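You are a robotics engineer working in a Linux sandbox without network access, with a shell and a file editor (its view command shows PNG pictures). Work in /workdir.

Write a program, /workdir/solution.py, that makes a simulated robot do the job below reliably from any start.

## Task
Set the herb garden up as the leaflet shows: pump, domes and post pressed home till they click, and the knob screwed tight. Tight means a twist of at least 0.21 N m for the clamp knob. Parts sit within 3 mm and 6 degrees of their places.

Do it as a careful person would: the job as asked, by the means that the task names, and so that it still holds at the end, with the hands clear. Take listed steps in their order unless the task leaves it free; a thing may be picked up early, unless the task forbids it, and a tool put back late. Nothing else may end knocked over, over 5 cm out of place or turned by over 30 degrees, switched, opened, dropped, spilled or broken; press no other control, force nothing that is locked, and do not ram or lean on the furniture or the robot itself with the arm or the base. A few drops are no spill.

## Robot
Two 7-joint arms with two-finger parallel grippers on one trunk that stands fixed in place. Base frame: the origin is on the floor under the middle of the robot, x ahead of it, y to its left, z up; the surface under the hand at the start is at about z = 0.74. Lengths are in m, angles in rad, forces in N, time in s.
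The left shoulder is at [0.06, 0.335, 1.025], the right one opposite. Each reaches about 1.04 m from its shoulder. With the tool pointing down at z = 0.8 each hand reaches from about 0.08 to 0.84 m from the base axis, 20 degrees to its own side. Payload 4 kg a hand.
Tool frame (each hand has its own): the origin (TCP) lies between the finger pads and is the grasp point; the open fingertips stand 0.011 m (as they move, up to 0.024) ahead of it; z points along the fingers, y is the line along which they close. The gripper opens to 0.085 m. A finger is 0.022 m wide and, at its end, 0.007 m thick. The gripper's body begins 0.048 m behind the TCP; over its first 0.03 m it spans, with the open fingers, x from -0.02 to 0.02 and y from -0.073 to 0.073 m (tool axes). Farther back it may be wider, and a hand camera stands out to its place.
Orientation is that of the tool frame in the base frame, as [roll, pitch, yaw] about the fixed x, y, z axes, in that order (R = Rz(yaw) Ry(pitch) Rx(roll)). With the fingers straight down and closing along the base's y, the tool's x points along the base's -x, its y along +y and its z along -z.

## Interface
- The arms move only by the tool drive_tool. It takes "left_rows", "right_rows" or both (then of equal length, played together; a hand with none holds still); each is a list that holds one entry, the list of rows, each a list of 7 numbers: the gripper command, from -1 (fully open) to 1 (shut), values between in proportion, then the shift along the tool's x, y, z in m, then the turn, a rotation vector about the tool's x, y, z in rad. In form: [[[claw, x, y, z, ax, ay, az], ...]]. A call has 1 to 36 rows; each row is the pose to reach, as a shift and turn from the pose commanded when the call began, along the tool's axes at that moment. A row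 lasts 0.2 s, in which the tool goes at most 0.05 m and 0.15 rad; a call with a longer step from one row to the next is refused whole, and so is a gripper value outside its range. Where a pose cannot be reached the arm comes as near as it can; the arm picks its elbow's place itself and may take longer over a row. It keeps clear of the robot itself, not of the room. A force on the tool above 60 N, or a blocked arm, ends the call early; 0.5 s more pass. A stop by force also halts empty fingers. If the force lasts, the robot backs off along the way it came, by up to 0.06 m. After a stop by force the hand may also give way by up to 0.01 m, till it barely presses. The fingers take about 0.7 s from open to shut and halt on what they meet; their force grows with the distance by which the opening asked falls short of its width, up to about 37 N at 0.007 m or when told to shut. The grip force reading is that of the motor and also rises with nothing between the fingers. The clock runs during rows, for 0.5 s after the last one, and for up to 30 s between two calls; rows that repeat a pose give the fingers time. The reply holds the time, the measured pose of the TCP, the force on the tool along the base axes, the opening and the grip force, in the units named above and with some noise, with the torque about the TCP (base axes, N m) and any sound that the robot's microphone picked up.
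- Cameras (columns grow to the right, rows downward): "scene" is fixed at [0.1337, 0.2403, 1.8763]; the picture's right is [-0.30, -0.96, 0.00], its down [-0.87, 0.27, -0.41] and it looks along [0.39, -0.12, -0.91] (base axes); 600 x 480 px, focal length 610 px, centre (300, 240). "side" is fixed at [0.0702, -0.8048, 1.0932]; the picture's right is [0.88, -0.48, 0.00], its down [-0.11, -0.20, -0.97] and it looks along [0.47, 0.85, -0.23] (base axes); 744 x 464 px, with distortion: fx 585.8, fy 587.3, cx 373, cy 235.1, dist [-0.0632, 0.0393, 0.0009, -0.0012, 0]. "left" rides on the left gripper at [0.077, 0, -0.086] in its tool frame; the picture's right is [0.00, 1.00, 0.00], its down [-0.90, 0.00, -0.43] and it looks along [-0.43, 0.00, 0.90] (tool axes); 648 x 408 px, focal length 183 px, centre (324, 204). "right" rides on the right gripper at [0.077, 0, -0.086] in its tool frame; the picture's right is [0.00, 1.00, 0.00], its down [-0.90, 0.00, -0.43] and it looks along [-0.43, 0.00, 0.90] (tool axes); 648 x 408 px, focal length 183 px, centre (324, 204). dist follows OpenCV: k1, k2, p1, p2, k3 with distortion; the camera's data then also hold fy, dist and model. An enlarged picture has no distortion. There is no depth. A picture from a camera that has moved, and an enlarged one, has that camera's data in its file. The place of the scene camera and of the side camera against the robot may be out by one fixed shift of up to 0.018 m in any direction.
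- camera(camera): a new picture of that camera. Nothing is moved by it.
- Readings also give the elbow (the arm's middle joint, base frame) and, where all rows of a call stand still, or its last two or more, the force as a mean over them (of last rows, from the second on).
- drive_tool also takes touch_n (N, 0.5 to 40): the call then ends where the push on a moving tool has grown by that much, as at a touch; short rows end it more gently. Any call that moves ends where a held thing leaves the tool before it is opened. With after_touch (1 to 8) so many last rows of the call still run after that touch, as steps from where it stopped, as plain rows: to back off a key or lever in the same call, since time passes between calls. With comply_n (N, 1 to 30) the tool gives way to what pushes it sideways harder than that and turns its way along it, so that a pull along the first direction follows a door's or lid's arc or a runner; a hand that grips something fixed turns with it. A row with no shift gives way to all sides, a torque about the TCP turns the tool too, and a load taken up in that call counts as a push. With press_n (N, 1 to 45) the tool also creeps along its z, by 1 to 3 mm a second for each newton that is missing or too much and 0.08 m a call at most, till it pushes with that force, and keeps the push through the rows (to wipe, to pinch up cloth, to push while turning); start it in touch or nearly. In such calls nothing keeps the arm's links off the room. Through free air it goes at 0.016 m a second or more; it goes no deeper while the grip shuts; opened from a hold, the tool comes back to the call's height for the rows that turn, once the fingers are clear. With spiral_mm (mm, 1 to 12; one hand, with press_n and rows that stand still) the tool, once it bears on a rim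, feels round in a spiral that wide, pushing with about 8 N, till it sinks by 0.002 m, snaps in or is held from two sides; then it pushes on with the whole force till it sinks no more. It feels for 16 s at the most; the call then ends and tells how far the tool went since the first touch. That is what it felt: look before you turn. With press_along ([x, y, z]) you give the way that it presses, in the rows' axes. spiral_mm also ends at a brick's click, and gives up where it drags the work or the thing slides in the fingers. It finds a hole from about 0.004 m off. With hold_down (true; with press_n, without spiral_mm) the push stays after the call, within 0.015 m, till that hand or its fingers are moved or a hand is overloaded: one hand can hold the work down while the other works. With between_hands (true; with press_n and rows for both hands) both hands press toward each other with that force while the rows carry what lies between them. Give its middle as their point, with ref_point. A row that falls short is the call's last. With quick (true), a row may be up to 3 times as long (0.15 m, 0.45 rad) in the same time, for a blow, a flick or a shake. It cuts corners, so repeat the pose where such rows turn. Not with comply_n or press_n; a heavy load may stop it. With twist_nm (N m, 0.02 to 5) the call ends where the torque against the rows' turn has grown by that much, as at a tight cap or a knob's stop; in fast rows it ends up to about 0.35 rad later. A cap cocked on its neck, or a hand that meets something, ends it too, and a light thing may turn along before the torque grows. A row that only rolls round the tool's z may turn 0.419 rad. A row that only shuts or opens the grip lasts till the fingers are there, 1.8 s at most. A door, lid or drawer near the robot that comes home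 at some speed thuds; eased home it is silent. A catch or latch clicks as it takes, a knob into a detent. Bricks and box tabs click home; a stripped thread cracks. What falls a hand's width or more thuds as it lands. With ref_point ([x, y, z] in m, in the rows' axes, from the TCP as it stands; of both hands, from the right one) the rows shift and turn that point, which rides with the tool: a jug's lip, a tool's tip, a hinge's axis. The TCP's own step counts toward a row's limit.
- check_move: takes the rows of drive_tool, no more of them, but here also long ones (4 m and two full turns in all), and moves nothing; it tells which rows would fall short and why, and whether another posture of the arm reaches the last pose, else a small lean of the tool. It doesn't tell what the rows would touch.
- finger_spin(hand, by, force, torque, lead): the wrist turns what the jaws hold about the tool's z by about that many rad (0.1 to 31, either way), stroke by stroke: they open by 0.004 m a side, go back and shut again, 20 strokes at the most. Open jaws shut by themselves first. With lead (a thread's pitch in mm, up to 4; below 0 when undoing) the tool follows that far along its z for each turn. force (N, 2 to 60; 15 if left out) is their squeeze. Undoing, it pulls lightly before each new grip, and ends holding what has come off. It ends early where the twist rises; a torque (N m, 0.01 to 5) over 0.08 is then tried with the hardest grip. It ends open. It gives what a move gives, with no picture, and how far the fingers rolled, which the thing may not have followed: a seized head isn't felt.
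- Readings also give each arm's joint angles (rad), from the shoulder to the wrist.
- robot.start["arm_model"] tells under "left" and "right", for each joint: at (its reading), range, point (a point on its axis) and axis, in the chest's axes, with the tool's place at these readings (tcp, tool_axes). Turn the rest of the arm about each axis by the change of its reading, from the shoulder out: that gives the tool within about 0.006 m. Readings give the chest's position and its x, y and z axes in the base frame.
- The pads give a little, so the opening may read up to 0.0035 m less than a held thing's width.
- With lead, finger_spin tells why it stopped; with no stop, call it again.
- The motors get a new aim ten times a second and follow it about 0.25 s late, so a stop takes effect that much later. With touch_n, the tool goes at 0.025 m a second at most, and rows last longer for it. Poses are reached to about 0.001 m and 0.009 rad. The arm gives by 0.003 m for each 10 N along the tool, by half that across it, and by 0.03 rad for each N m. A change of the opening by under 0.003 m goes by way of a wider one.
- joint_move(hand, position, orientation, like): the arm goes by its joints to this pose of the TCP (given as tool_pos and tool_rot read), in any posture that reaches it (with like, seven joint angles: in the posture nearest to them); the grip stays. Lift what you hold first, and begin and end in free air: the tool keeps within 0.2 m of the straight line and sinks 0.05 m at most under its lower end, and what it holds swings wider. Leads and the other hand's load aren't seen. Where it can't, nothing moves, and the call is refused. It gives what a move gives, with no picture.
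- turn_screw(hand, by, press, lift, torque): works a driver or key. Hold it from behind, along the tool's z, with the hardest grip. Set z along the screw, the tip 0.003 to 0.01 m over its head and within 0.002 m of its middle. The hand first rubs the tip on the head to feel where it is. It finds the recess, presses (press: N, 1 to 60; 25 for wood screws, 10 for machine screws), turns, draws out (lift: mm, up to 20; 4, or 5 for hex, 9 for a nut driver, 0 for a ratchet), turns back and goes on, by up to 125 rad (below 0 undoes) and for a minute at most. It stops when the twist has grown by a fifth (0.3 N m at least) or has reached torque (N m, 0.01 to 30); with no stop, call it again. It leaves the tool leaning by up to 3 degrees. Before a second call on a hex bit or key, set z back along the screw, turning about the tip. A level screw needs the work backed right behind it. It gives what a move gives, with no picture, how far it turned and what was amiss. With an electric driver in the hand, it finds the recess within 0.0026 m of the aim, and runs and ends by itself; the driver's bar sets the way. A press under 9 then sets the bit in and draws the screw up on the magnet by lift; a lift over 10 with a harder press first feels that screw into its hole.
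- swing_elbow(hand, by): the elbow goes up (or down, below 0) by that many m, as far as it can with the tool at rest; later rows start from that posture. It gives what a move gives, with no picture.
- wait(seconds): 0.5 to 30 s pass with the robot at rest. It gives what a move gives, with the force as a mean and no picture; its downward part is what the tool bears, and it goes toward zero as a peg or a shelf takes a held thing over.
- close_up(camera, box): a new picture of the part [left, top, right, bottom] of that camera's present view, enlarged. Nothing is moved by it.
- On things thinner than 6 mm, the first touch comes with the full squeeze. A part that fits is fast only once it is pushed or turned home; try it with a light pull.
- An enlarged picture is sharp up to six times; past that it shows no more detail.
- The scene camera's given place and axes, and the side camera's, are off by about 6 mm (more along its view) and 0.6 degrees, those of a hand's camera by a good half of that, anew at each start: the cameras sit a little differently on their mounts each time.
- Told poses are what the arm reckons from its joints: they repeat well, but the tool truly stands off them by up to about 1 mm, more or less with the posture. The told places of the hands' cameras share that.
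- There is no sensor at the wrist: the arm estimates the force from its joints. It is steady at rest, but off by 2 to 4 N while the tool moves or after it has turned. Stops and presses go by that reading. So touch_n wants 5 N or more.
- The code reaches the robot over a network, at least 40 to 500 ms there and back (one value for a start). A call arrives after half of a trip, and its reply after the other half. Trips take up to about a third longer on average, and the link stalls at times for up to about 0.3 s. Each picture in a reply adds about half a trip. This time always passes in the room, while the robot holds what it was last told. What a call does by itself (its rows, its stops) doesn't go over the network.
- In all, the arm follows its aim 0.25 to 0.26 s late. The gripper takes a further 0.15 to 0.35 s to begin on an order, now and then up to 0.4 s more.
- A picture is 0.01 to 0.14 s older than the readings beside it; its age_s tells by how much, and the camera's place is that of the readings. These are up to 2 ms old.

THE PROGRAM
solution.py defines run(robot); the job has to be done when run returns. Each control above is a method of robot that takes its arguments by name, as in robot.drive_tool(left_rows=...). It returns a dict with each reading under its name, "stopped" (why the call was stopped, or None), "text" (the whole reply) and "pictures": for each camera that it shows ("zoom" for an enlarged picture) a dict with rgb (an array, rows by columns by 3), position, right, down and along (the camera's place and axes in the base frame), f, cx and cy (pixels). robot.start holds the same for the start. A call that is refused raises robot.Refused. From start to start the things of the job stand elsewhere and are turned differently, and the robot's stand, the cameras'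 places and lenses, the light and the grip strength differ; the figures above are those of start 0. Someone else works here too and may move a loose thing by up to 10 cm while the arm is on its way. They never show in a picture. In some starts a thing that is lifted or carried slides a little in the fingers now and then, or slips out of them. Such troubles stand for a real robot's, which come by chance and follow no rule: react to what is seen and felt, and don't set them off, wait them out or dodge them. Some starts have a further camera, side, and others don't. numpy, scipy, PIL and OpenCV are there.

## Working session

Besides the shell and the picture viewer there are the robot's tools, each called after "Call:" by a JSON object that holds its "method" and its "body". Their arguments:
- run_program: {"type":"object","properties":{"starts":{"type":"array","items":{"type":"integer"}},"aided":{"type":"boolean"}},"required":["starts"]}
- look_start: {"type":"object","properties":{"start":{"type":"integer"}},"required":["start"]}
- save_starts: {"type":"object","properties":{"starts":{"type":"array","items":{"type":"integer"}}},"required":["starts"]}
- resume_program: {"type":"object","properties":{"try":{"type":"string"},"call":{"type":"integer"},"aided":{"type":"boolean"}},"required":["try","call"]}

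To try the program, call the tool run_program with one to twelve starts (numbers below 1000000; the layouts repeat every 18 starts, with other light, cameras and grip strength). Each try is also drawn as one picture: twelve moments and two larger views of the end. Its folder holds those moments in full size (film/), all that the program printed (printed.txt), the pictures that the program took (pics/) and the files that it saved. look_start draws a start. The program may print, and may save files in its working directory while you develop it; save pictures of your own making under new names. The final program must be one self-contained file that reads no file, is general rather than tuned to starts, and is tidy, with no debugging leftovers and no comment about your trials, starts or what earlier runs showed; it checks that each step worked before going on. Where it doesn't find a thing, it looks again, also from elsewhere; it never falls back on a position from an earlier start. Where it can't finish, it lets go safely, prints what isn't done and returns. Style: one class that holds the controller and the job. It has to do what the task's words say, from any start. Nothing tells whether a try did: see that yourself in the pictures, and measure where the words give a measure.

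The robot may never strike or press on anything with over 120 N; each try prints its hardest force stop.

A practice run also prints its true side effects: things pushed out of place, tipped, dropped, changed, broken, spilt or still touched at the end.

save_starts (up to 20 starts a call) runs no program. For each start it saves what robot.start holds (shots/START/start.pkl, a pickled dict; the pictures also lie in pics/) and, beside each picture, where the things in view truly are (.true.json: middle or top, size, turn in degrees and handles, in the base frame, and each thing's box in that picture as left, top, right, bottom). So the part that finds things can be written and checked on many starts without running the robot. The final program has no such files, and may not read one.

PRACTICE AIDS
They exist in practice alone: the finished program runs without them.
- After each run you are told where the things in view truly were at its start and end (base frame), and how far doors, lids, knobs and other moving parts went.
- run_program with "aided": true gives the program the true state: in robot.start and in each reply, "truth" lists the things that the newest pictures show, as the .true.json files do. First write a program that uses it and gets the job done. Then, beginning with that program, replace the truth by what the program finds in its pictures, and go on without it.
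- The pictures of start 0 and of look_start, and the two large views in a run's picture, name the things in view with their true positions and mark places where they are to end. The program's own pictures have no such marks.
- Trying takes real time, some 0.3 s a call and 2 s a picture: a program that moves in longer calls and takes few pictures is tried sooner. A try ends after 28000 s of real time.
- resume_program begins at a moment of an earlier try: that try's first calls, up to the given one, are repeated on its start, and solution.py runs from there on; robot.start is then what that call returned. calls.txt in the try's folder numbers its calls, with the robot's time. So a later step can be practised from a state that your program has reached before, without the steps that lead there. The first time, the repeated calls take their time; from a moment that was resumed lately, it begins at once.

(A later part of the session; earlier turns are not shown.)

View /workdir/v/s.png

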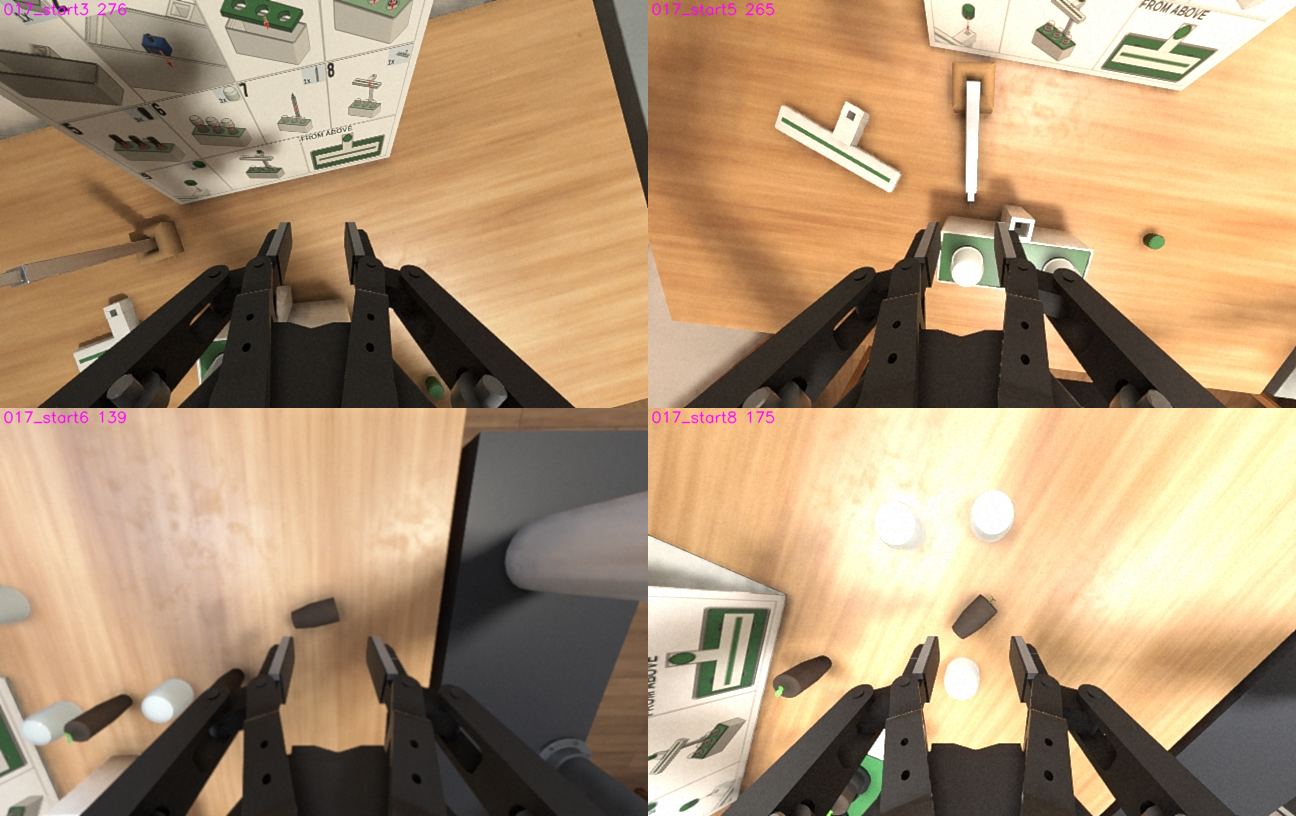

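```bash
cd /workdir && wc -l src/*.py devtail.py dev.py tools/* && cat src/00_head.py src/10_geometry.py src/20_parts.py
```

```text
   39 src/00_head.py
  148 src/10_geometry.py
  104 src/20_parts.py
  171 src/30_vision.py
  166 src/40_search.py
  144 src/45_plan.py
  526 src/50_robot.py
   68 devtail.py
   73 dev.py
   28 tools/calib_deck.py
    9 tools/ed.py
    3 tools/lg.sh
   15 tools/mont.py
   45 tools/refit.py
    6 tools/show.py
   19 tools/sum.py
   22 tools/test_search.py
 1586 total
"""Sets up the herb garden: pump, deck, baskets, plugs, domes, post, hood and clamp knob.

Parts are found by laying their outlines on the pictures. Each one is measured again in the
fingers, together with its seat, and is lowered until it is felt, or heard, to be home.
"""
from functools import lru_cache
from itertools import product
from types import SimpleNamespace as Record

import cv2
import numpy as np
from numpy.linalg import inv, norm
from scipy import ndimage
from scipy.optimize import least_squares
from scipy.spatial import ConvexHull
from scipy.spatial.transform import Rotation

MM = 0.001
X, Y = 0, 1
UP = np.array([0.0, 0.0, 1.0])
ROUND = 24                  # the symmetry that stands for a round part

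TABLE = 0.74
WORK_AREA = np.array([(0.27, 1.0), (-0.55, 0.75)])      # x and y ranges in which parts are looked for
SPARE_AREA = np.array([(0.38, 0.70), (-0.35, 0.55)])    # and those in which they may be set down

SIDES = {"left": 1, "right": -1}
SHOULDERS = {hand: np.array([0.06, 0.335 * side, 1.025]) for hand, side in SIDES.items()}
UPPER_ARM, FOREARM, WRIST_TO_TCP = 0.4208, 0.3143, 0.3095
ELBOW_UP = [0.0, 0.2, 0.0, 1.5, 0.0, 1.4, 0.0]
WIDEST = 0.085
WIDER_TO_TAKE, WIDER_TO_LEAVE = 18 * MM, 10 * MM        # the opening beyond a part's width
HOVER = 0.075               # the height above a grasp from which the hand looks at the part
AMPLE = 0.025               # a clearance beyond which more is of no use
TWIST = 0.3                 # N m on the knob, with a margin over the 0.21 that counts as tight

PROFILE = 40                # samples to each side of an edge
FAINT_EDGE = 0.05           # the change of tone that counts as half an edge
FOUND, STILL_THERE = 0.42, 0.33     # the least scores for a new sighting and for an expected one


# ---------------------------------------------------------------- geometry

def pose(position=(0, 0, 0), turn=(0, 0, 0)):
    """A 4 x 4 pose from a position and a rotation vector."""
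    result = np.eye(4)
    result[:3, :3] = Rotation.from_rotvec(turn).as_matrix()
    result[:3, 3] = position
    return result


def upright(position, yaw=0.0):
    return pose(position, (0, 0, yaw))


def shifted(frame, shift):
    """The frame moved along the base axes."""
    return pose(shift) @ frame


def raised(frame, height):
    return shifted(frame, (0, 0, height))


def carry(frame, points):
    return np.asarray(points) @ frame[:3, :3].T + frame[:3, 3]


def turn_of(frame):
    return Rotation.from_matrix(frame[:3, :3]).as_rotvec()


def yaw_of(frame):
    """The heading of a frame whose y axis is about level."""
    return np.arctan2(-frame[0, 1], frame[1, 1])


def lean_of(frame):
    return np.arccos(np.clip(frame[2, 2], -1, 1))


def wrap(angle):
    return (angle + np.pi) % (2 * np.pi) - np.pi


def tool_pose(position, heading, tilt=0.0):
    """Fingers down, closing level, camera toward the heading; tilt swings the fingers that way."""
    return upright(position, heading) @ pose(turn=(np.pi, 0, 0)) @ pose(turn=(0, tilt, 0))


def heading_of(tool):
    return np.arctan2(tool[0, 1], -tool[1, 1])


def part_way(move, share):
    return pose(move[:3, 3] * share, turn_of(move) * share)


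def between(first, second, step, turn_step=0.1):
    """Poses along the straight way from one pose to another, the first left out."""
    move = inv(first) @ second
    count = int(max(norm(move[:3, 3]) / step, norm(turn_of(move)) / turn_step)) + 1
    return [first @ part_way(move, k / count) for k in range(1, count + 1)]


def ring(radius, z, x=0.0, count=24):
    angles = np.arange(count) * 2 * np.pi / count
    return np.c_[x + radius * np.cos(angles), radius * np.sin(angles), np.full(count, z)] * MM


def rectangle(half_x, half_y, z, x=0.0, y=0.0):
    corners = ((-1, -1), (1, -1), (1, 1), (-1, 1))
    return np.array([(x + a * half_x, y + b * half_y, z) for a, b in corners]) * MM


def lathe(*profile):
    return np.vstack([ring(radius, z) for radius, z in profile])


def box(half_x, half_y, low, high, x=0.0, y=0.0, fillet=0.0):
    """The corner points of a box; a fillet rounds all of its edges."""
    core = np.vstack([rectangle(half_x - fillet, half_y - fillet, z, x, y)
                      for z in (low + fillet, high - fillet)])
    if not fillet:
        return core
    ball = np.vstack([ring(fillet * np.cos(a), fillet * np.sin(a), count=12)
                      for a in np.radians(np.arange(-90, 91, 30))])
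    return (core[:, None] + ball).reshape(-1, 3)


def shape(solids, loops=(), spacing=2.0):
    """A body of convex solids, with extra outlines on its upper faces, sampled along its edges."""
    edges, faces = [], []
    for points in solids:
        hull = ConvexHull(points)
        faces.append(np.unique(hull.equations.round(6), axis=0))
        for i, neighbours in enumerate(hull.neighbors):
            for k, j in enumerate(neighbours):
                first, second = hull.equations[i, :3], hull.equations[j, :3]
                if i < j and first @ second < 0.9999:
                    edges.append((*points[np.delete(hull.simplices[i], k)], first, second,
                                  first @ second < 0.75))
    for loop in loops:
        edges += [(a, b, UP, UP, True) for a, b in zip(loop, np.roll(loop, -1, axis=0))]
    samples = []
    for a, b, first, second, sharp in edges:
        length = norm(b - a)
        count = int(length / (spacing * MM) + 0.6)
        samples += [(*(a + (b - a) * (k + 0.5) / count), *((b - a) / length), *first, *second, sharp)
                    for k in range(count)]
    samples, corners = np.array(samples), np.vstack(solids)
    low, high = corners.min(axis=0), corners.max(axis=0)
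    body = Record(solids=solids, loops=loops, faces=faces, corners=corners,
                  middle=(low + high) / 2, half=(high - low) / 2, radius=norm(high - low) / 2,
                  points=samples[:, :3], tangents=samples[:, 3:6],
                  sides=(samples[:, 6:9], samples[:, 9:12]), sharp=samples[:, 12] > 0)
    scatter = np.random.default_rng(0).uniform(low, high, (3000, 3))
    body.inside = scatter[distance_to(body, np.eye(4), scatter) < -MM][:30]
    return body


def joined(members):
    """One body made of several, each given with its pose."""
    return shape([carry(frame, solid) for body, frame in members for solid in body.solids],
                 [carry(frame, loop) for body, frame in members for loop in body.loops], spacing=3)


def hidden(body, frame, points, eye):
    """Which of the points the body covers, as seen from the eye."""
    back = inv(frame)
    points = carry(back, points)
    rays = carry(back, eye) - points
    covered = np.zeros(len(points), bool)
    for faces in body.faces:
        height = points @ faces[:, :3].T + faces[:, 3] + 0.15 * MM
        rate = rays @ faces[:, :3].T + 1e-12
        crossing = -height / rate
        enter = np.where(rate < 0, crossing, 0).max(axis=1)
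        leave = np.where(rate > 0, crossing, 1).min(axis=1)
        covered |= enter < leave
    return covered


def distance_to(body, frame, points):
    """A lower bound on each point's distance from the body; below zero inside it."""
    points = carry(inv(frame), points)
    return np.min([(points @ faces[:, :3].T + faces[:, 3]).max(axis=1) for faces in body.faces], axis=0)


# ---------------------------------------------------------------- the kit and the gripper (sizes in mm)

HOLES = (-75, 0, 75)
SOCKET = 66.1
TANK = shape([box(122, 2.25, 0, 80, y=y, fillet=1.5) for y in (-45.6, 45.6)]
             + [box(2.3, 44.8, 0, 80, x=x, fillet=1.5) for x in (-122.7, 122.7)]
             + [box(122, 45, 0, 8), box(18.1, 18.1, 0, 80, y=SOCKET)],
             [rectangle(12.3, 12.3, 80, y=SOCKET), rectangle(19.6, 16.5, 13.3, x=-37.5)], spacing=3)
PUMP = shape([box(15.9, 13, 0, 20.2, fillet=1.5), lathe((3.7, 20.2), (3.7, 30))], spacing=0.9)
DECK = shape([box(119.2, 42, 0, 12)], [ring(21.7, 12, x) for x in HOLES], spacing=3)
BASKET = shape([lathe((15.8, 0), (21.2, 29), (21.2, 36)), lathe((26.5, 36), (26.5, 38.9)),
                lathe((21.1, 38.9), (21.1, 48), (20.1, 50))], [ring(18.1, 50)])
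PLUG = shape([lathe((11.7, 0), (16.35, 26), (16.3, 57.5))])
DOME = shape([lathe((25.1, 0), (25.1, 25.7), (21.15, 35.2))])
POST = shape([box(9.9, 9.9, 0, 169.5), box(5.7, 5.7, 169.5, 189), lathe((2.7, 189), (2.7, 203))])
BLOCK = shape([box(33, 33, 0, 34, fillet=4)])
HOOD = shape([box(108.5, 21.6, 0, 20, fillet=4), box(16, 31.6, 0, 20, y=50.4)],
             [rectangle(98, 3.7, 20), rectangle(6.5, 6.5, 20, y=SOCKET)], spacing=3)
KNOB = shape([lathe((13, 0), (15.05, 4), (15.05, 18), (13.05, 20))], spacing=1.5)
SHUT_FINGERS = shape([box(11, 2.475, -13.6, 20.4, y=y) for y in (-3.225, 3.225)]
                     + [np.vstack([box(7.5, 12.55, -13, 11.7), rectangle(7.5, 10.5, 16.7)])], spacing=0.5)
LEAFLET = shape([carry(pose(7 * MM * UP, (np.pi / 3, 0, 0)), box(210, 148.5, -4, 0, y=148.5))], spacing=5)
IN_BLOCK = pose(6 * MM * UP)
HANGING = pose((0, 0.6 * MM, -3 * MM), (0.052, 0, 0))      # the hood on the post, until the knob is tight


def grip_at(point, width, below, axis=None, lean=70, cost=0.0):
    """A way to hold a part: at a point, closing along one of its axes (any level one if it is round).

    The fingertips may reach so far below the point, and the fingers lean by so many degrees.
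    """
    return Record(point=np.array(point) * MM, width=width * MM, below=below * MM, axis=axis,
                  lean=np.radians(lean), cost=cost)


def kind_of(name, body, colour=None, symmetry=1, count=1, grips=(), clicks=False):
    return Record(name=name, body=body, colour=colour, symmetry=symmetry, count=count, grips=grips, clicks=clicks)


PACKED_POST = kind_of("packed post", joined([(BLOCK, np.eye(4)), (POST, IN_BLOCK)]), symmetry=4)
EMPTY_BLOCK = kind_of("block", BLOCK)
KINDS = {kind.name: kind for kind in [          # in the order in which they are looked for
    kind_of("leaflet", LEAFLET, "pale"),
    kind_of("tank", TANK, "pale", grips=[grip_at((0, 70, 68), 36.6, 10, X, cost=0.5)]
            + [grip_at((x, y, 72), 4.7, 8, Y) for x, y in ((0, -45.6), (-40, 45.6), (40, 45.6))]
            + [grip_at((x, 0, 76), 4.7, 6, X, 30) for x in (-122.6, 122.6)]),
    kind_of("deck", DECK, "green", 2, grips=[grip_at((x, 0, 7), 34.9, 5.5, X, 8) for x in (-38, 38)]),
    kind_of("hood", HOOD, "pale", grips=[grip_at((0, 37, 10), 32, 8, X, 40)]
            + [grip_at((x, 0, 10), 44, 8, Y, 55, abs(x) / 60) for x in (-60, -32, 32, 60)]),
    kind_of("pump", PUMP, "blue", 2, clicks=True, grips=[grip_at((0, 0, 15), 32, 7, X), grip_at((0, 0, 12), 26, 9, Y)]),
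    kind_of("knob", KNOB, "green", ROUND, grips=[grip_at((0, 0, 11), 30.3, 8)]),
    kind_of("basket", BASKET, "dark", ROUND, 3, grips=[grip_at((0, 0, 45), 41.8, 6)]),
    kind_of("dome", DOME, "pale", ROUND, 3, clicks=True, grips=[grip_at((0, 0, 17), 50.6, 11)]),
    kind_of("plug", PLUG, "dark", ROUND, 3, grips=[grip_at((0, 0, 53), 32.5, 5)]),
    kind_of("post", POST, None, 4, clicks=True, grips=[grip_at((0, 0, 158), 20, 12, axis) for axis in (X, Y)])]}


def leaflet_steps():
    """Each part's seat in the tank's axes, with the step that bears it.

    At the height of entry over its seat a part is about to meet it; at that of lift it clears all the rest.
    """
    def step(name, position, host, entry, lift):
        return Record(kind=KINDS[name], seat=pose(np.array(position) * MM), host=host, entry=entry * MM, lift=lift * MM)

    tank = step("tank", (0, 0, 0), None, 0, 0)
    pump, deck = step("pump", (-37.5, 0, 8), tank, 11, 87), step("deck", (0, 0, 68), tank, 17, 32)
    baskets = [step("basket", (x, 0, 44), deck, 22, 66) for x in HOLES]
    plugs = [step("plug", (x, 0, 48), basket, 36, 80) for x, basket in zip(HOLES, baskets)]
    domes = [step("dome", (x, 0, 83), basket, 16, 55) for x, basket in zip(HOLES, baskets)]
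    post = step("post", (0, SOCKET, 45), tank, 40, 93)
    hood, knob = step("hood", (0, 0, 215), post, 24, 50), step("knob", (0, SOCKET, 241), post, 11, 22)
    return [tank, pump, deck, *baskets, *plugs, *domes, post, hood, knob]


# Before these steps, the hand that carries that part must reach these points of the tank with upright fingers.
UPRIGHT_WORK = {"pump": ("deck", np.array([(0, 0, 125)]) * MM),
                "post": ("hood", np.array([(0, 37, 290), (0, SOCKET, 300)]) * MM)}


def fingertip(opening):
    """How far the fingertips stand ahead of the TCP, in m."""
    return np.sqrt((57 * MM) ** 2 - (opening / 2 - 6.4 * MM) ** 2) - 33 * MM


@lru_cache(maxsize=None)
def gripper(opening):
    """The fingers, their links and the palm, in the tool's axes."""
    def slab(half_x, near, far, z):
        return rectangle(half_x, (far - near) / 2, z, y=(far + near) / 2)

    pad, tip = opening / 2 / MM, fingertip(opening) / MM
    finger = np.vstack([slab(11, pad, pad + 7, tip), slab(11, pad, pad + 13, tip - 14),
                        slab(14, pad, pad + 13, tip - 42)])
    links = np.vstack([slab(14, pad, pad + 32, tip - 42), slab(20, 8, 73, -80)])
    return shape([finger, finger * (1, -1, 1), links, links * (1, -1, 1), box(20, 25, -80, -48)], spacing=8)


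HAND_BALLS = np.array([(80, 0, -98, 28), (50, 0, -125, 20), (0, 0, -105, 40)]      # x, y, z, radius
                      + [(0, 0, z, 50) for z in range(-350, -140, 40)]) * MM
HAND_CAMERA = pose((0.0767, 0, -0.0865), (-0.3485, -0.3485, 1.5423))
KNUCKLES = shape([box(13.5, 15, -40, -16)])
```

```bash
cd /workdir && cat src/30_vision.py src/40_search.py
```

```text
# ---------------------------------------------------------------- pictures

def make_view(picture, mount=np.eye(4)):
    """A picture with its camera's pose (x right, y down, z along), corrected by the mount."""
    frame = np.eye(4)
    axes = np.array([picture["right"], picture["down"], picture["along"]]).T
    frame[:3, :3] = Rotation.from_matrix(axes).as_matrix()
    frame[:3, 3] = picture["position"]
    frame = frame @ mount
    rgb = cv2.GaussianBlur(np.asarray(picture["rgb"], np.float32), (0, 0), 0.8)
    tones = tones_of(rgb)
    tones[..., 0] -= np.percentile(tones[::4, ::4, 0], 80)
    return Record(frame=frame, eye=frame[:3, 3], f=picture["f"], rgb=rgb, tones=tones, covers=[],
                  centre=np.array([picture["cx"], picture["cy"]]) - 0.5)


def covered(view, bodies):
    """The same view with further bodies that hide what is behind them."""
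    return Record(**{**vars(view), "covers": view.covers + bodies})


def tones_of(rgb):
    """Brightness and two colour differences, on a scale that makes little of shadows."""
    red, green, blue = np.moveaxis(np.log(rgb + 40), -1, 0)
    return np.stack([(red + green + blue) / 3, 2 * (red - green), 2 * (green - blue)], axis=-1)


def project(view, points):
    local = (np.asarray(points) - view.eye) @ view.frame[:3, :3]
    return view.centre + view.f * local[..., :2] / np.maximum(local[..., 2:], 1e-3)


def in_picture(view, pixels, margin=2):
    size = np.array(view.rgb.shape[1::-1])
    return np.all((pixels >= margin) & (pixels <= size - 1 - margin), axis=-1)


def sample(image, pixels):
    pixels = np.clip(pixels, -1e4, 1e4).astype(np.float32)
    return cv2.remap(image, pixels[..., 0], pixels[..., 1], cv2.INTER_LINEAR, borderMode=cv2.BORDER_REPLICATE)


def look_up(image, pixels):
    pixels = np.clip(np.rint(pixels).astype(int), 0, np.array(image.shape[1::-1]) - 1)
    return image[pixels[..., 1], pixels[..., 0]]


def visible_edges(view, body, frame, most=1500):
    """The points and tangents, in the body's axes, of its edges that the view should show."""
    to_eye = carry(inv(frame), view.eye) - body.points
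    first, second = (np.sum(side * to_eye, axis=1) > 0 for side in body.sides)
    index = np.flatnonzero((first != second) | (body.sharp & first))
    index = index[::len(index) // most + 1]
    index = index[in_picture(view, project(view, carry(frame, body.points[index])))]
    for other, place in [(body, frame)] + view.covers:
        index = index[~hidden(other, place, carry(frame, body.points[index]), view.eye)]
    return body.points[index], body.tangents[index]


def edge_profiles(view, body, frame, pivot, reach):
    """Edge strength across each visible edge point, and how six small moves of the pivot shift it.

    Offsets count in PROFILE steps to either side, which together span the reach at the body.
    """
    points, tangents = visible_edges(view, body, frame)
    if not len(points):
        return np.zeros((0, 2 * PROFILE + 1)), np.zeros((0, 6))
    world = carry(frame, points)
    pixels = project(view, world)
    along = project(view, carry(frame, points + 1e-4 * tangents)) - pixels
    along /= norm(along, axis=1, keepdims=True) + 1e-12
    across = along[:, ::-1] * (1, -1)
    step = reach / PROFILE * view.f / np.median((world - view.eye) @ view.frame[:3, 2])
    rates = np.empty((len(points), 6))
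    for k, nudge in enumerate(np.eye(6) * 1e-5):
        moved = carry(pivot @ pose(nudge[:3], nudge[3:]) @ inv(pivot), world)
        rates[:, k] = np.sum((project(view, moved) - pixels) * across, axis=1) / (1e-5 * step)
    lines = pixels[:, None] + across[:, None] * (np.arange(-PROFILE, PROFILE + 1) * step)[:, None]
    colours = np.mean([sample(view.rgb, lines + along[:, None] * k) for k in (-3, -1.5, 0, 1.5, 3)], axis=0)
    blur = max(0.7 / step, 0.8)
    level = ndimage.gaussian_filter1d(colours, 4 * blur, axis=1, mode="nearest")
    slope = ndimage.gaussian_filter1d(colours, blur, axis=1, order=1, mode="nearest")
    jump = slope * 2.5 * np.hypot(blur, 1.1 / step)
    return norm(tones_of(level + 0.01 * jump) - tones_of(level), axis=-1) * 100, rates


def ridges(strength):
    """Marks each profile's peaks with a weight that levels off for strong edges."""
    peak = strength >= ndimage.maximum_filter1d(strength, 3, axis=1)
    peak[:, [0, -1]] = False
    return peak * strength ** 2 / (strength ** 2 + FAINT_EDGE ** 2) * (0.75 + 0.25 * np.tanh(2 * strength))


def search_move(strength, rates, spread):
    """The small move, within about the spread, that lays most edge points on edges."""
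    random = np.random.default_rng(0)
    marks, rows = ridges(strength), np.arange(len(rates))
    moves = np.vstack([np.zeros(6), random.uniform(-1, 1, (1500, 6)) * spread])
    for width, scatter in ((3.5, 0.2), (2.2, 0.1), (1.5, 0.04), (1.2, 0.0)):
        kernel = -0.5 * (np.arange(-9, 10)[None] / width) ** 2
        field = np.exp(ndimage.grey_dilation(np.log(marks + 1e-6), structure=kernel))
        offsets = np.clip(np.rint(moves @ rates.T).astype(int) + PROFILE, 0, 2 * PROFILE)
        scores = field[rows, offsets].mean(axis=1) - 0.01 * np.sum((moves / (spread + 1e-9)) ** 2, axis=1)
        best = moves[np.argsort(-scores)[:25]]
        moves = np.vstack([best, np.repeat(best, 24, axis=0) + random.normal(size=(600, 6)) * spread * scatter])
    return best[0]


def nearest_edges(strength, expected, width):
    """For each profile, the place and the weight of the best edge near the expected offset."""
    offsets, rows = np.arange(-PROFILE, PROFILE + 1), np.arange(len(strength))
    merit = ridges(strength) * np.exp(-0.5 * ((offsets - expected[:, None]) / width) ** 2)
    index = np.clip(merit.argmax(axis=1), 1, 2 * PROFILE - 1)
    before, at, after = (strength[rows, index + k] for k in (-1, 0, 1))
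    fraction = np.clip(0.5 * (before - after) / (before - 2 * at + after - 1e-9), -0.5, 0.5)
    return offsets[index] + fraction, merit[rows, index]


def fit(views, body, frame, spread, pivot=None, tolerance=0.5 * MM):
    """Lays the body's edges on those of the views; gives its pose and the share of edges found.

    The spread bounds the search: three shifts and three turns in the pivot's axes.
    """
    spread = np.array(spread, float)
    pivot = frame if pivot is None else pivot
    arms = np.abs(carry(inv(pivot) @ frame, body.corners)).max(axis=0)
    extent = spread[:3].max() + max(spread[3 + k] * np.delete(arms, k).max() for k in range(3))
    scale = 1.0
    while True:
        reach = max(1.2 * extent * scale, 8 * tolerance)
        found = [edge_profiles(view, body, frame, pivot, reach) for view in views]
        strength, rates = (np.vstack(part) for part in zip(*found))
        if len(rates) < 8:
            return frame, 0.0
        move = search_move(strength, rates, spread * scale)
        width = max(tolerance / reach * PROFILE, 1.5)
        for _ in range(5):
            offsets, weights = nearest_edges(strength, rates @ move, width)
            scaled = rates * spread / width
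            move = spread * np.linalg.solve((scaled.T * weights) @ scaled + 4 * np.eye(6),
                                            (scaled.T * weights) @ offsets / width)
        change = pivot @ pose(move[:3], move[3:]) @ inv(pivot)
        frame, pivot = change @ frame, change @ pivot
        if reach <= 8 * tolerance:
            return frame, float(weights.mean())
        scale *= 0.3


def solve_mount(sightings, landmark=np.eye(4)):
    """The error of a camera's mount, the landmark's pose and the bearing error that remains.

    A sighting is (view, body, pose as seen, true pose); a true pose of None stands for the
    landmark, whose pose is known only roughly and is solved for as well.
    """
    def bearings(camera, frame, points):
        points = carry(inv(camera) @ frame, points)
        return points / norm(points, axis=1, keepdims=True)

    def misfits(x):
        mount = pose(x[:3], x[3:6])
        errors = [bearings(view.frame, seen, points)
                  - bearings(view.frame @ mount, landmark @ pose(x[6:9], x[9:]) if true is None else true, points)
                  for (view, _, seen, true), points in zip(sightings, outlines)]
        return np.concatenate([error.ravel() / len(error) ** 0.5 for error in errors] + [0.02 * x])

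    outlines = [visible_edges(view, body, seen, most=200)[0] for view, body, seen, _ in sightings]
    result = least_squares(misfits, np.zeros(12), x_scale=0.01)
    x, error = result.x, norm(result.fun[:-12]) / len(sightings) ** 0.5
    return pose(x[:3], x[3:6]), landmark @ pose(x[6:9], x[9:]), error


# ---------------------------------------------------------------- finding parts

def colour_match(tones, colour):
    """From 0 to 1: how well tones go with a colour, under any likely light."""
    def ramp(values, none, full):
        return np.clip((values - none) / (full - none), 0, 1)

    brightness, reddish, yellowish = np.moveaxis(tones, -1, 0)
    if colour == "green":
        return ramp(reddish, 0.0, -0.2) * ramp(yellowish, 0.0, 0.1)
    if colour == "blue":
        return ramp(yellowish, 0.0, -0.15) * ramp(reddish + yellowish, 0.0, -0.15)
    if colour == "dark":
        return (ramp(brightness, -0.25, -0.45) * ramp(reddish + yellowish, 1.25, 0.95)
                * ramp(np.minimum(reddish, yellowish), -0.35, -0.2))
    if colour == "pale":
        return ramp(brightness, -0.9, -0.6) * ramp(np.abs(reddish) + np.abs(yellowish), 0.75, 0.5)
    return np.ones_like(brightness)


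def colour_share(view, kind, frame):
    """How much of a part at that pose has its colour, and how much of it is in sight at all."""
    points = carry(frame, kind.body.inside)
    points = points[in_picture(view, project(view, points))]
    for body, place in view.covers:
        points = points[~hidden(body, place, points, view.eye)]
    if not len(points):
        return 0.0, 0.0
    match = colour_match(sample(view.tones, project(view, points)[None]), kind.colour)
    return float(match.mean()), len(points) / len(kind.body.inside)


def free_pixels(view):
    """1 where the picture shows none of its covers, else 0."""
    free = np.ones(view.rgb.shape[:2], np.uint8)
    for body, frame in view.covers:
        for solid in body.solids:
            pixels = np.clip(project(view, carry(frame, solid)), -1e4, 1e4)
            cv2.fillConvexPoly(free, cv2.convexHull(pixels.astype(np.int32)), 0)
    return cv2.erode(free, np.ones((5, 5)), borderValue=0).astype(np.float32)


def edge_fields(view, reach):
    """For eight directions: how clear an edge across that direction lies within reach of each pixel."""
    right, down = (cv2.Sobel(view.tones, cv2.CV_32F, k, 1 - k, scale=0.4) for k in (1, 0))
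    xx, yy, xy = (np.sum(a * b, axis=-1) for a, b in ((right, right), (down, down), (right, down)))
    marks = (xx + yy) / (xx + yy + 4 * FAINT_EDGE ** 2 + 6 * np.median(xx + yy))
    angles = np.arctan2(2 * xy, xx - yy)
    disc = cv2.getStructuringElement(cv2.MORPH_ELLIPSE, (2 * int(0.7 * reach) + 1,) * 2)
    fields = np.array([cv2.GaussianBlur(cv2.dilate(marks * np.maximum(np.cos(angles - k * np.pi / 4), 0) ** 2, disc),
                                        (0, 0), 0.4 * reach) for k in range(8)])
    return fields - 0.5 * fields.mean(axis=0)


def pixel_indices(view, spots, points):
    """For each spot and each point shifted by it, the index of its pixel in the flattened picture."""
    height, width = view.rgb.shape[:2]
    first, second = (np.float32(part @ view.frame[:3, :3]).T for part in (spots - view.eye, points))
    x, y, z = first[:, :, None] + second[:, None, :]
    scale = np.float32(view.f) / np.maximum(z, np.float32(MM))
    columns = np.clip(x * scale + np.float32(view.centre[0] + 0.5), 0, width - 1).astype(np.int32)
    rows = np.clip(y * scale + np.float32(view.centre[1] + 0.5), 0, height - 1).astype(np.int32)
    return rows * width + columns


def outline_scores(view, fields, free, body, frame, spots):
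    """How well the body's outline meets edges when it is shifted to each of the spots."""
    scores = np.zeros(len(spots))
    cell = 0.15 * norm(spots.mean(axis=0) - view.eye)
    cells = np.floor(spots[:, :2] / cell) @ (1, 1000)
    for members in (cells == k for k in np.unique(cells)):
        middle = shifted(frame, spots[members].mean(axis=0))
        points, tangents = visible_edges(view, body, middle, most=120)
        if len(points) < 10:
            continue
        along = project(view, carry(middle, points + 1e-4 * tangents)) - project(view, carry(middle, points))
        directions = np.rint(np.arctan2(along[:, 0], -along[:, 1]) * 8 / np.pi).astype(int) % 8
        pixels = pixel_indices(view, spots[members], carry(frame, points))
        weights = free.take(pixels)
        scores[members] = (np.sum(fields.take(directions * free.size + pixels) * weights, axis=1)
                           / np.maximum(weights.sum(axis=1), 0.8 * len(points)))
    return scores


def candidates(view, kind, rests, area, count):
    """Rough poses, well apart and the likeliest first, of such a part resting within the area."""
    step = grid_step(kind)
    spots = np.array(list(product(*(np.arange(low, high, step) for low, high in area), [0.0])))
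    middle = carry(rests[0], kind.body.middle)
    spots = spots[in_picture(view, project(view, spots + middle))]
    if not len(spots):
        return []
    scale = view.f / np.median((spots + middle - view.eye) @ view.frame[:3, 2])
    free = free_pixels(view)
    tint = colour_match(view.tones, kind.colour) * free
    fields = edge_fields(view, max(0.6 * step * scale, 1.5))
    found = []
    for frame in rests:
        left, inside = spots, carry(frame, kind.body.inside)
        for points, needed in ((inside[:4], 0.2), (inside, 0.4)):
            pixels = pixel_indices(view, left, points)
            matched, seen = tint.take(pixels).mean(axis=1), free.take(pixels).mean(axis=1)
            left = left[(seen >= needed) & (matched > (needed + 0.2) * seen)]
        if len(left):
            scores = outline_scores(view, fields, free, kind.body, frame, left)
            found += [(scores[i], shifted(frame, left[i])) for i in spaced_best(left, scores, count, 2 * step)]
    places = np.array([frame[:3, 3] for _, frame in found])
    return [found[i][1] for i in spaced_best(places, np.array([score for score, _ in found]), count, 2 * step)]


def grid_step(kind):
    return max(5 * MM, kind.body.radius / 14)


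def turned_copies(kind, rest):
    """The resting pose at enough headings to meet any of them within a step of the grid."""
    symmetry = kind.symmetry if abs(rest[2, 2]) > 0.99 else 1
    radius = norm(carry(rest, kind.body.corners)[:, :2], axis=1).max()
    count = 1 if symmetry == ROUND else int(2 * np.pi / symmetry * radius / (1.5 * grid_step(kind))) + 1
    return [upright((0, 0, 0), 2 * np.pi * k / (count * symmetry)) @ rest for k in range(count)]


def resting_poses(kind):
    """The poses in which such a thing may stand at the table's origin; the leaflet faces the robot."""
    if kind.name == "leaflet":
        return [upright(TABLE * UP, yaw) for yaw in np.radians(np.arange(-120, -59, 5))]
    return turned_copies(kind, pose(TABLE * UP))


def area_round(middle, reach):
    return np.clip(np.add.outer(middle, (-reach, reach)), WORK_AREA[:, :1], WORK_AREA[:, 1:])


def spaced_best(places, scores, count, gap):
    """The indices of the highest scores, leaving out places beside a better one."""
    scores, best = scores.copy(), []
    while len(best) < count and scores.max(initial=0) > 0.05:
        best.append(scores.argmax())
        scores[norm(places - places[best[-1]], axis=1) < gap] = 0
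    return best


def settle(view, kind, frame, reach, whole=True):
    """Fits a resting part by sliding and turning it a little; gives its pose and a score up to 1."""
    symmetric = kind.symmetry == ROUND and abs(frame[2, 2]) > 0.99
    turn = 0 if symmetric else min(reach / kind.body.radius, 0.35)
    pivot = upright(carry(frame, kind.body.middle))
    tolerance = max(0.5 * MM, 1.2 * norm(frame[:3, 3] - view.eye) / view.f)
    frame, score = fit([view], kind.body, frame, (reach, reach, 0, 0, 0, turn), pivot, tolerance)
    share, in_sight = colour_share(view, kind, frame)
    return frame, score * min(share / 0.7, 1) * (min(in_sight / 0.6, 1) if whole else 1)


def search(view, kind, rests, area, count=1):
    """Up to count parts of a kind within the area, clear of the view's covers, as (pose, score)."""
    rough = candidates(view, kind, rests, area, 2 * count + 4)
    hits = [settle(view, kind, frame, 1.5 * grid_step(kind)) for frame in rough]
    found, taken = [], list(view.covers)
    for frame, score in sorted(hits, key=lambda hit: -hit[1]):
        inside = carry(frame, kind.body.inside)
        if score > FOUND and all(distance_to(*other, inside).min() > -2 * MM for other in taken):
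            found.append((frame, score))
            taken.append((kind.body, frame))
    return found[:count]
```

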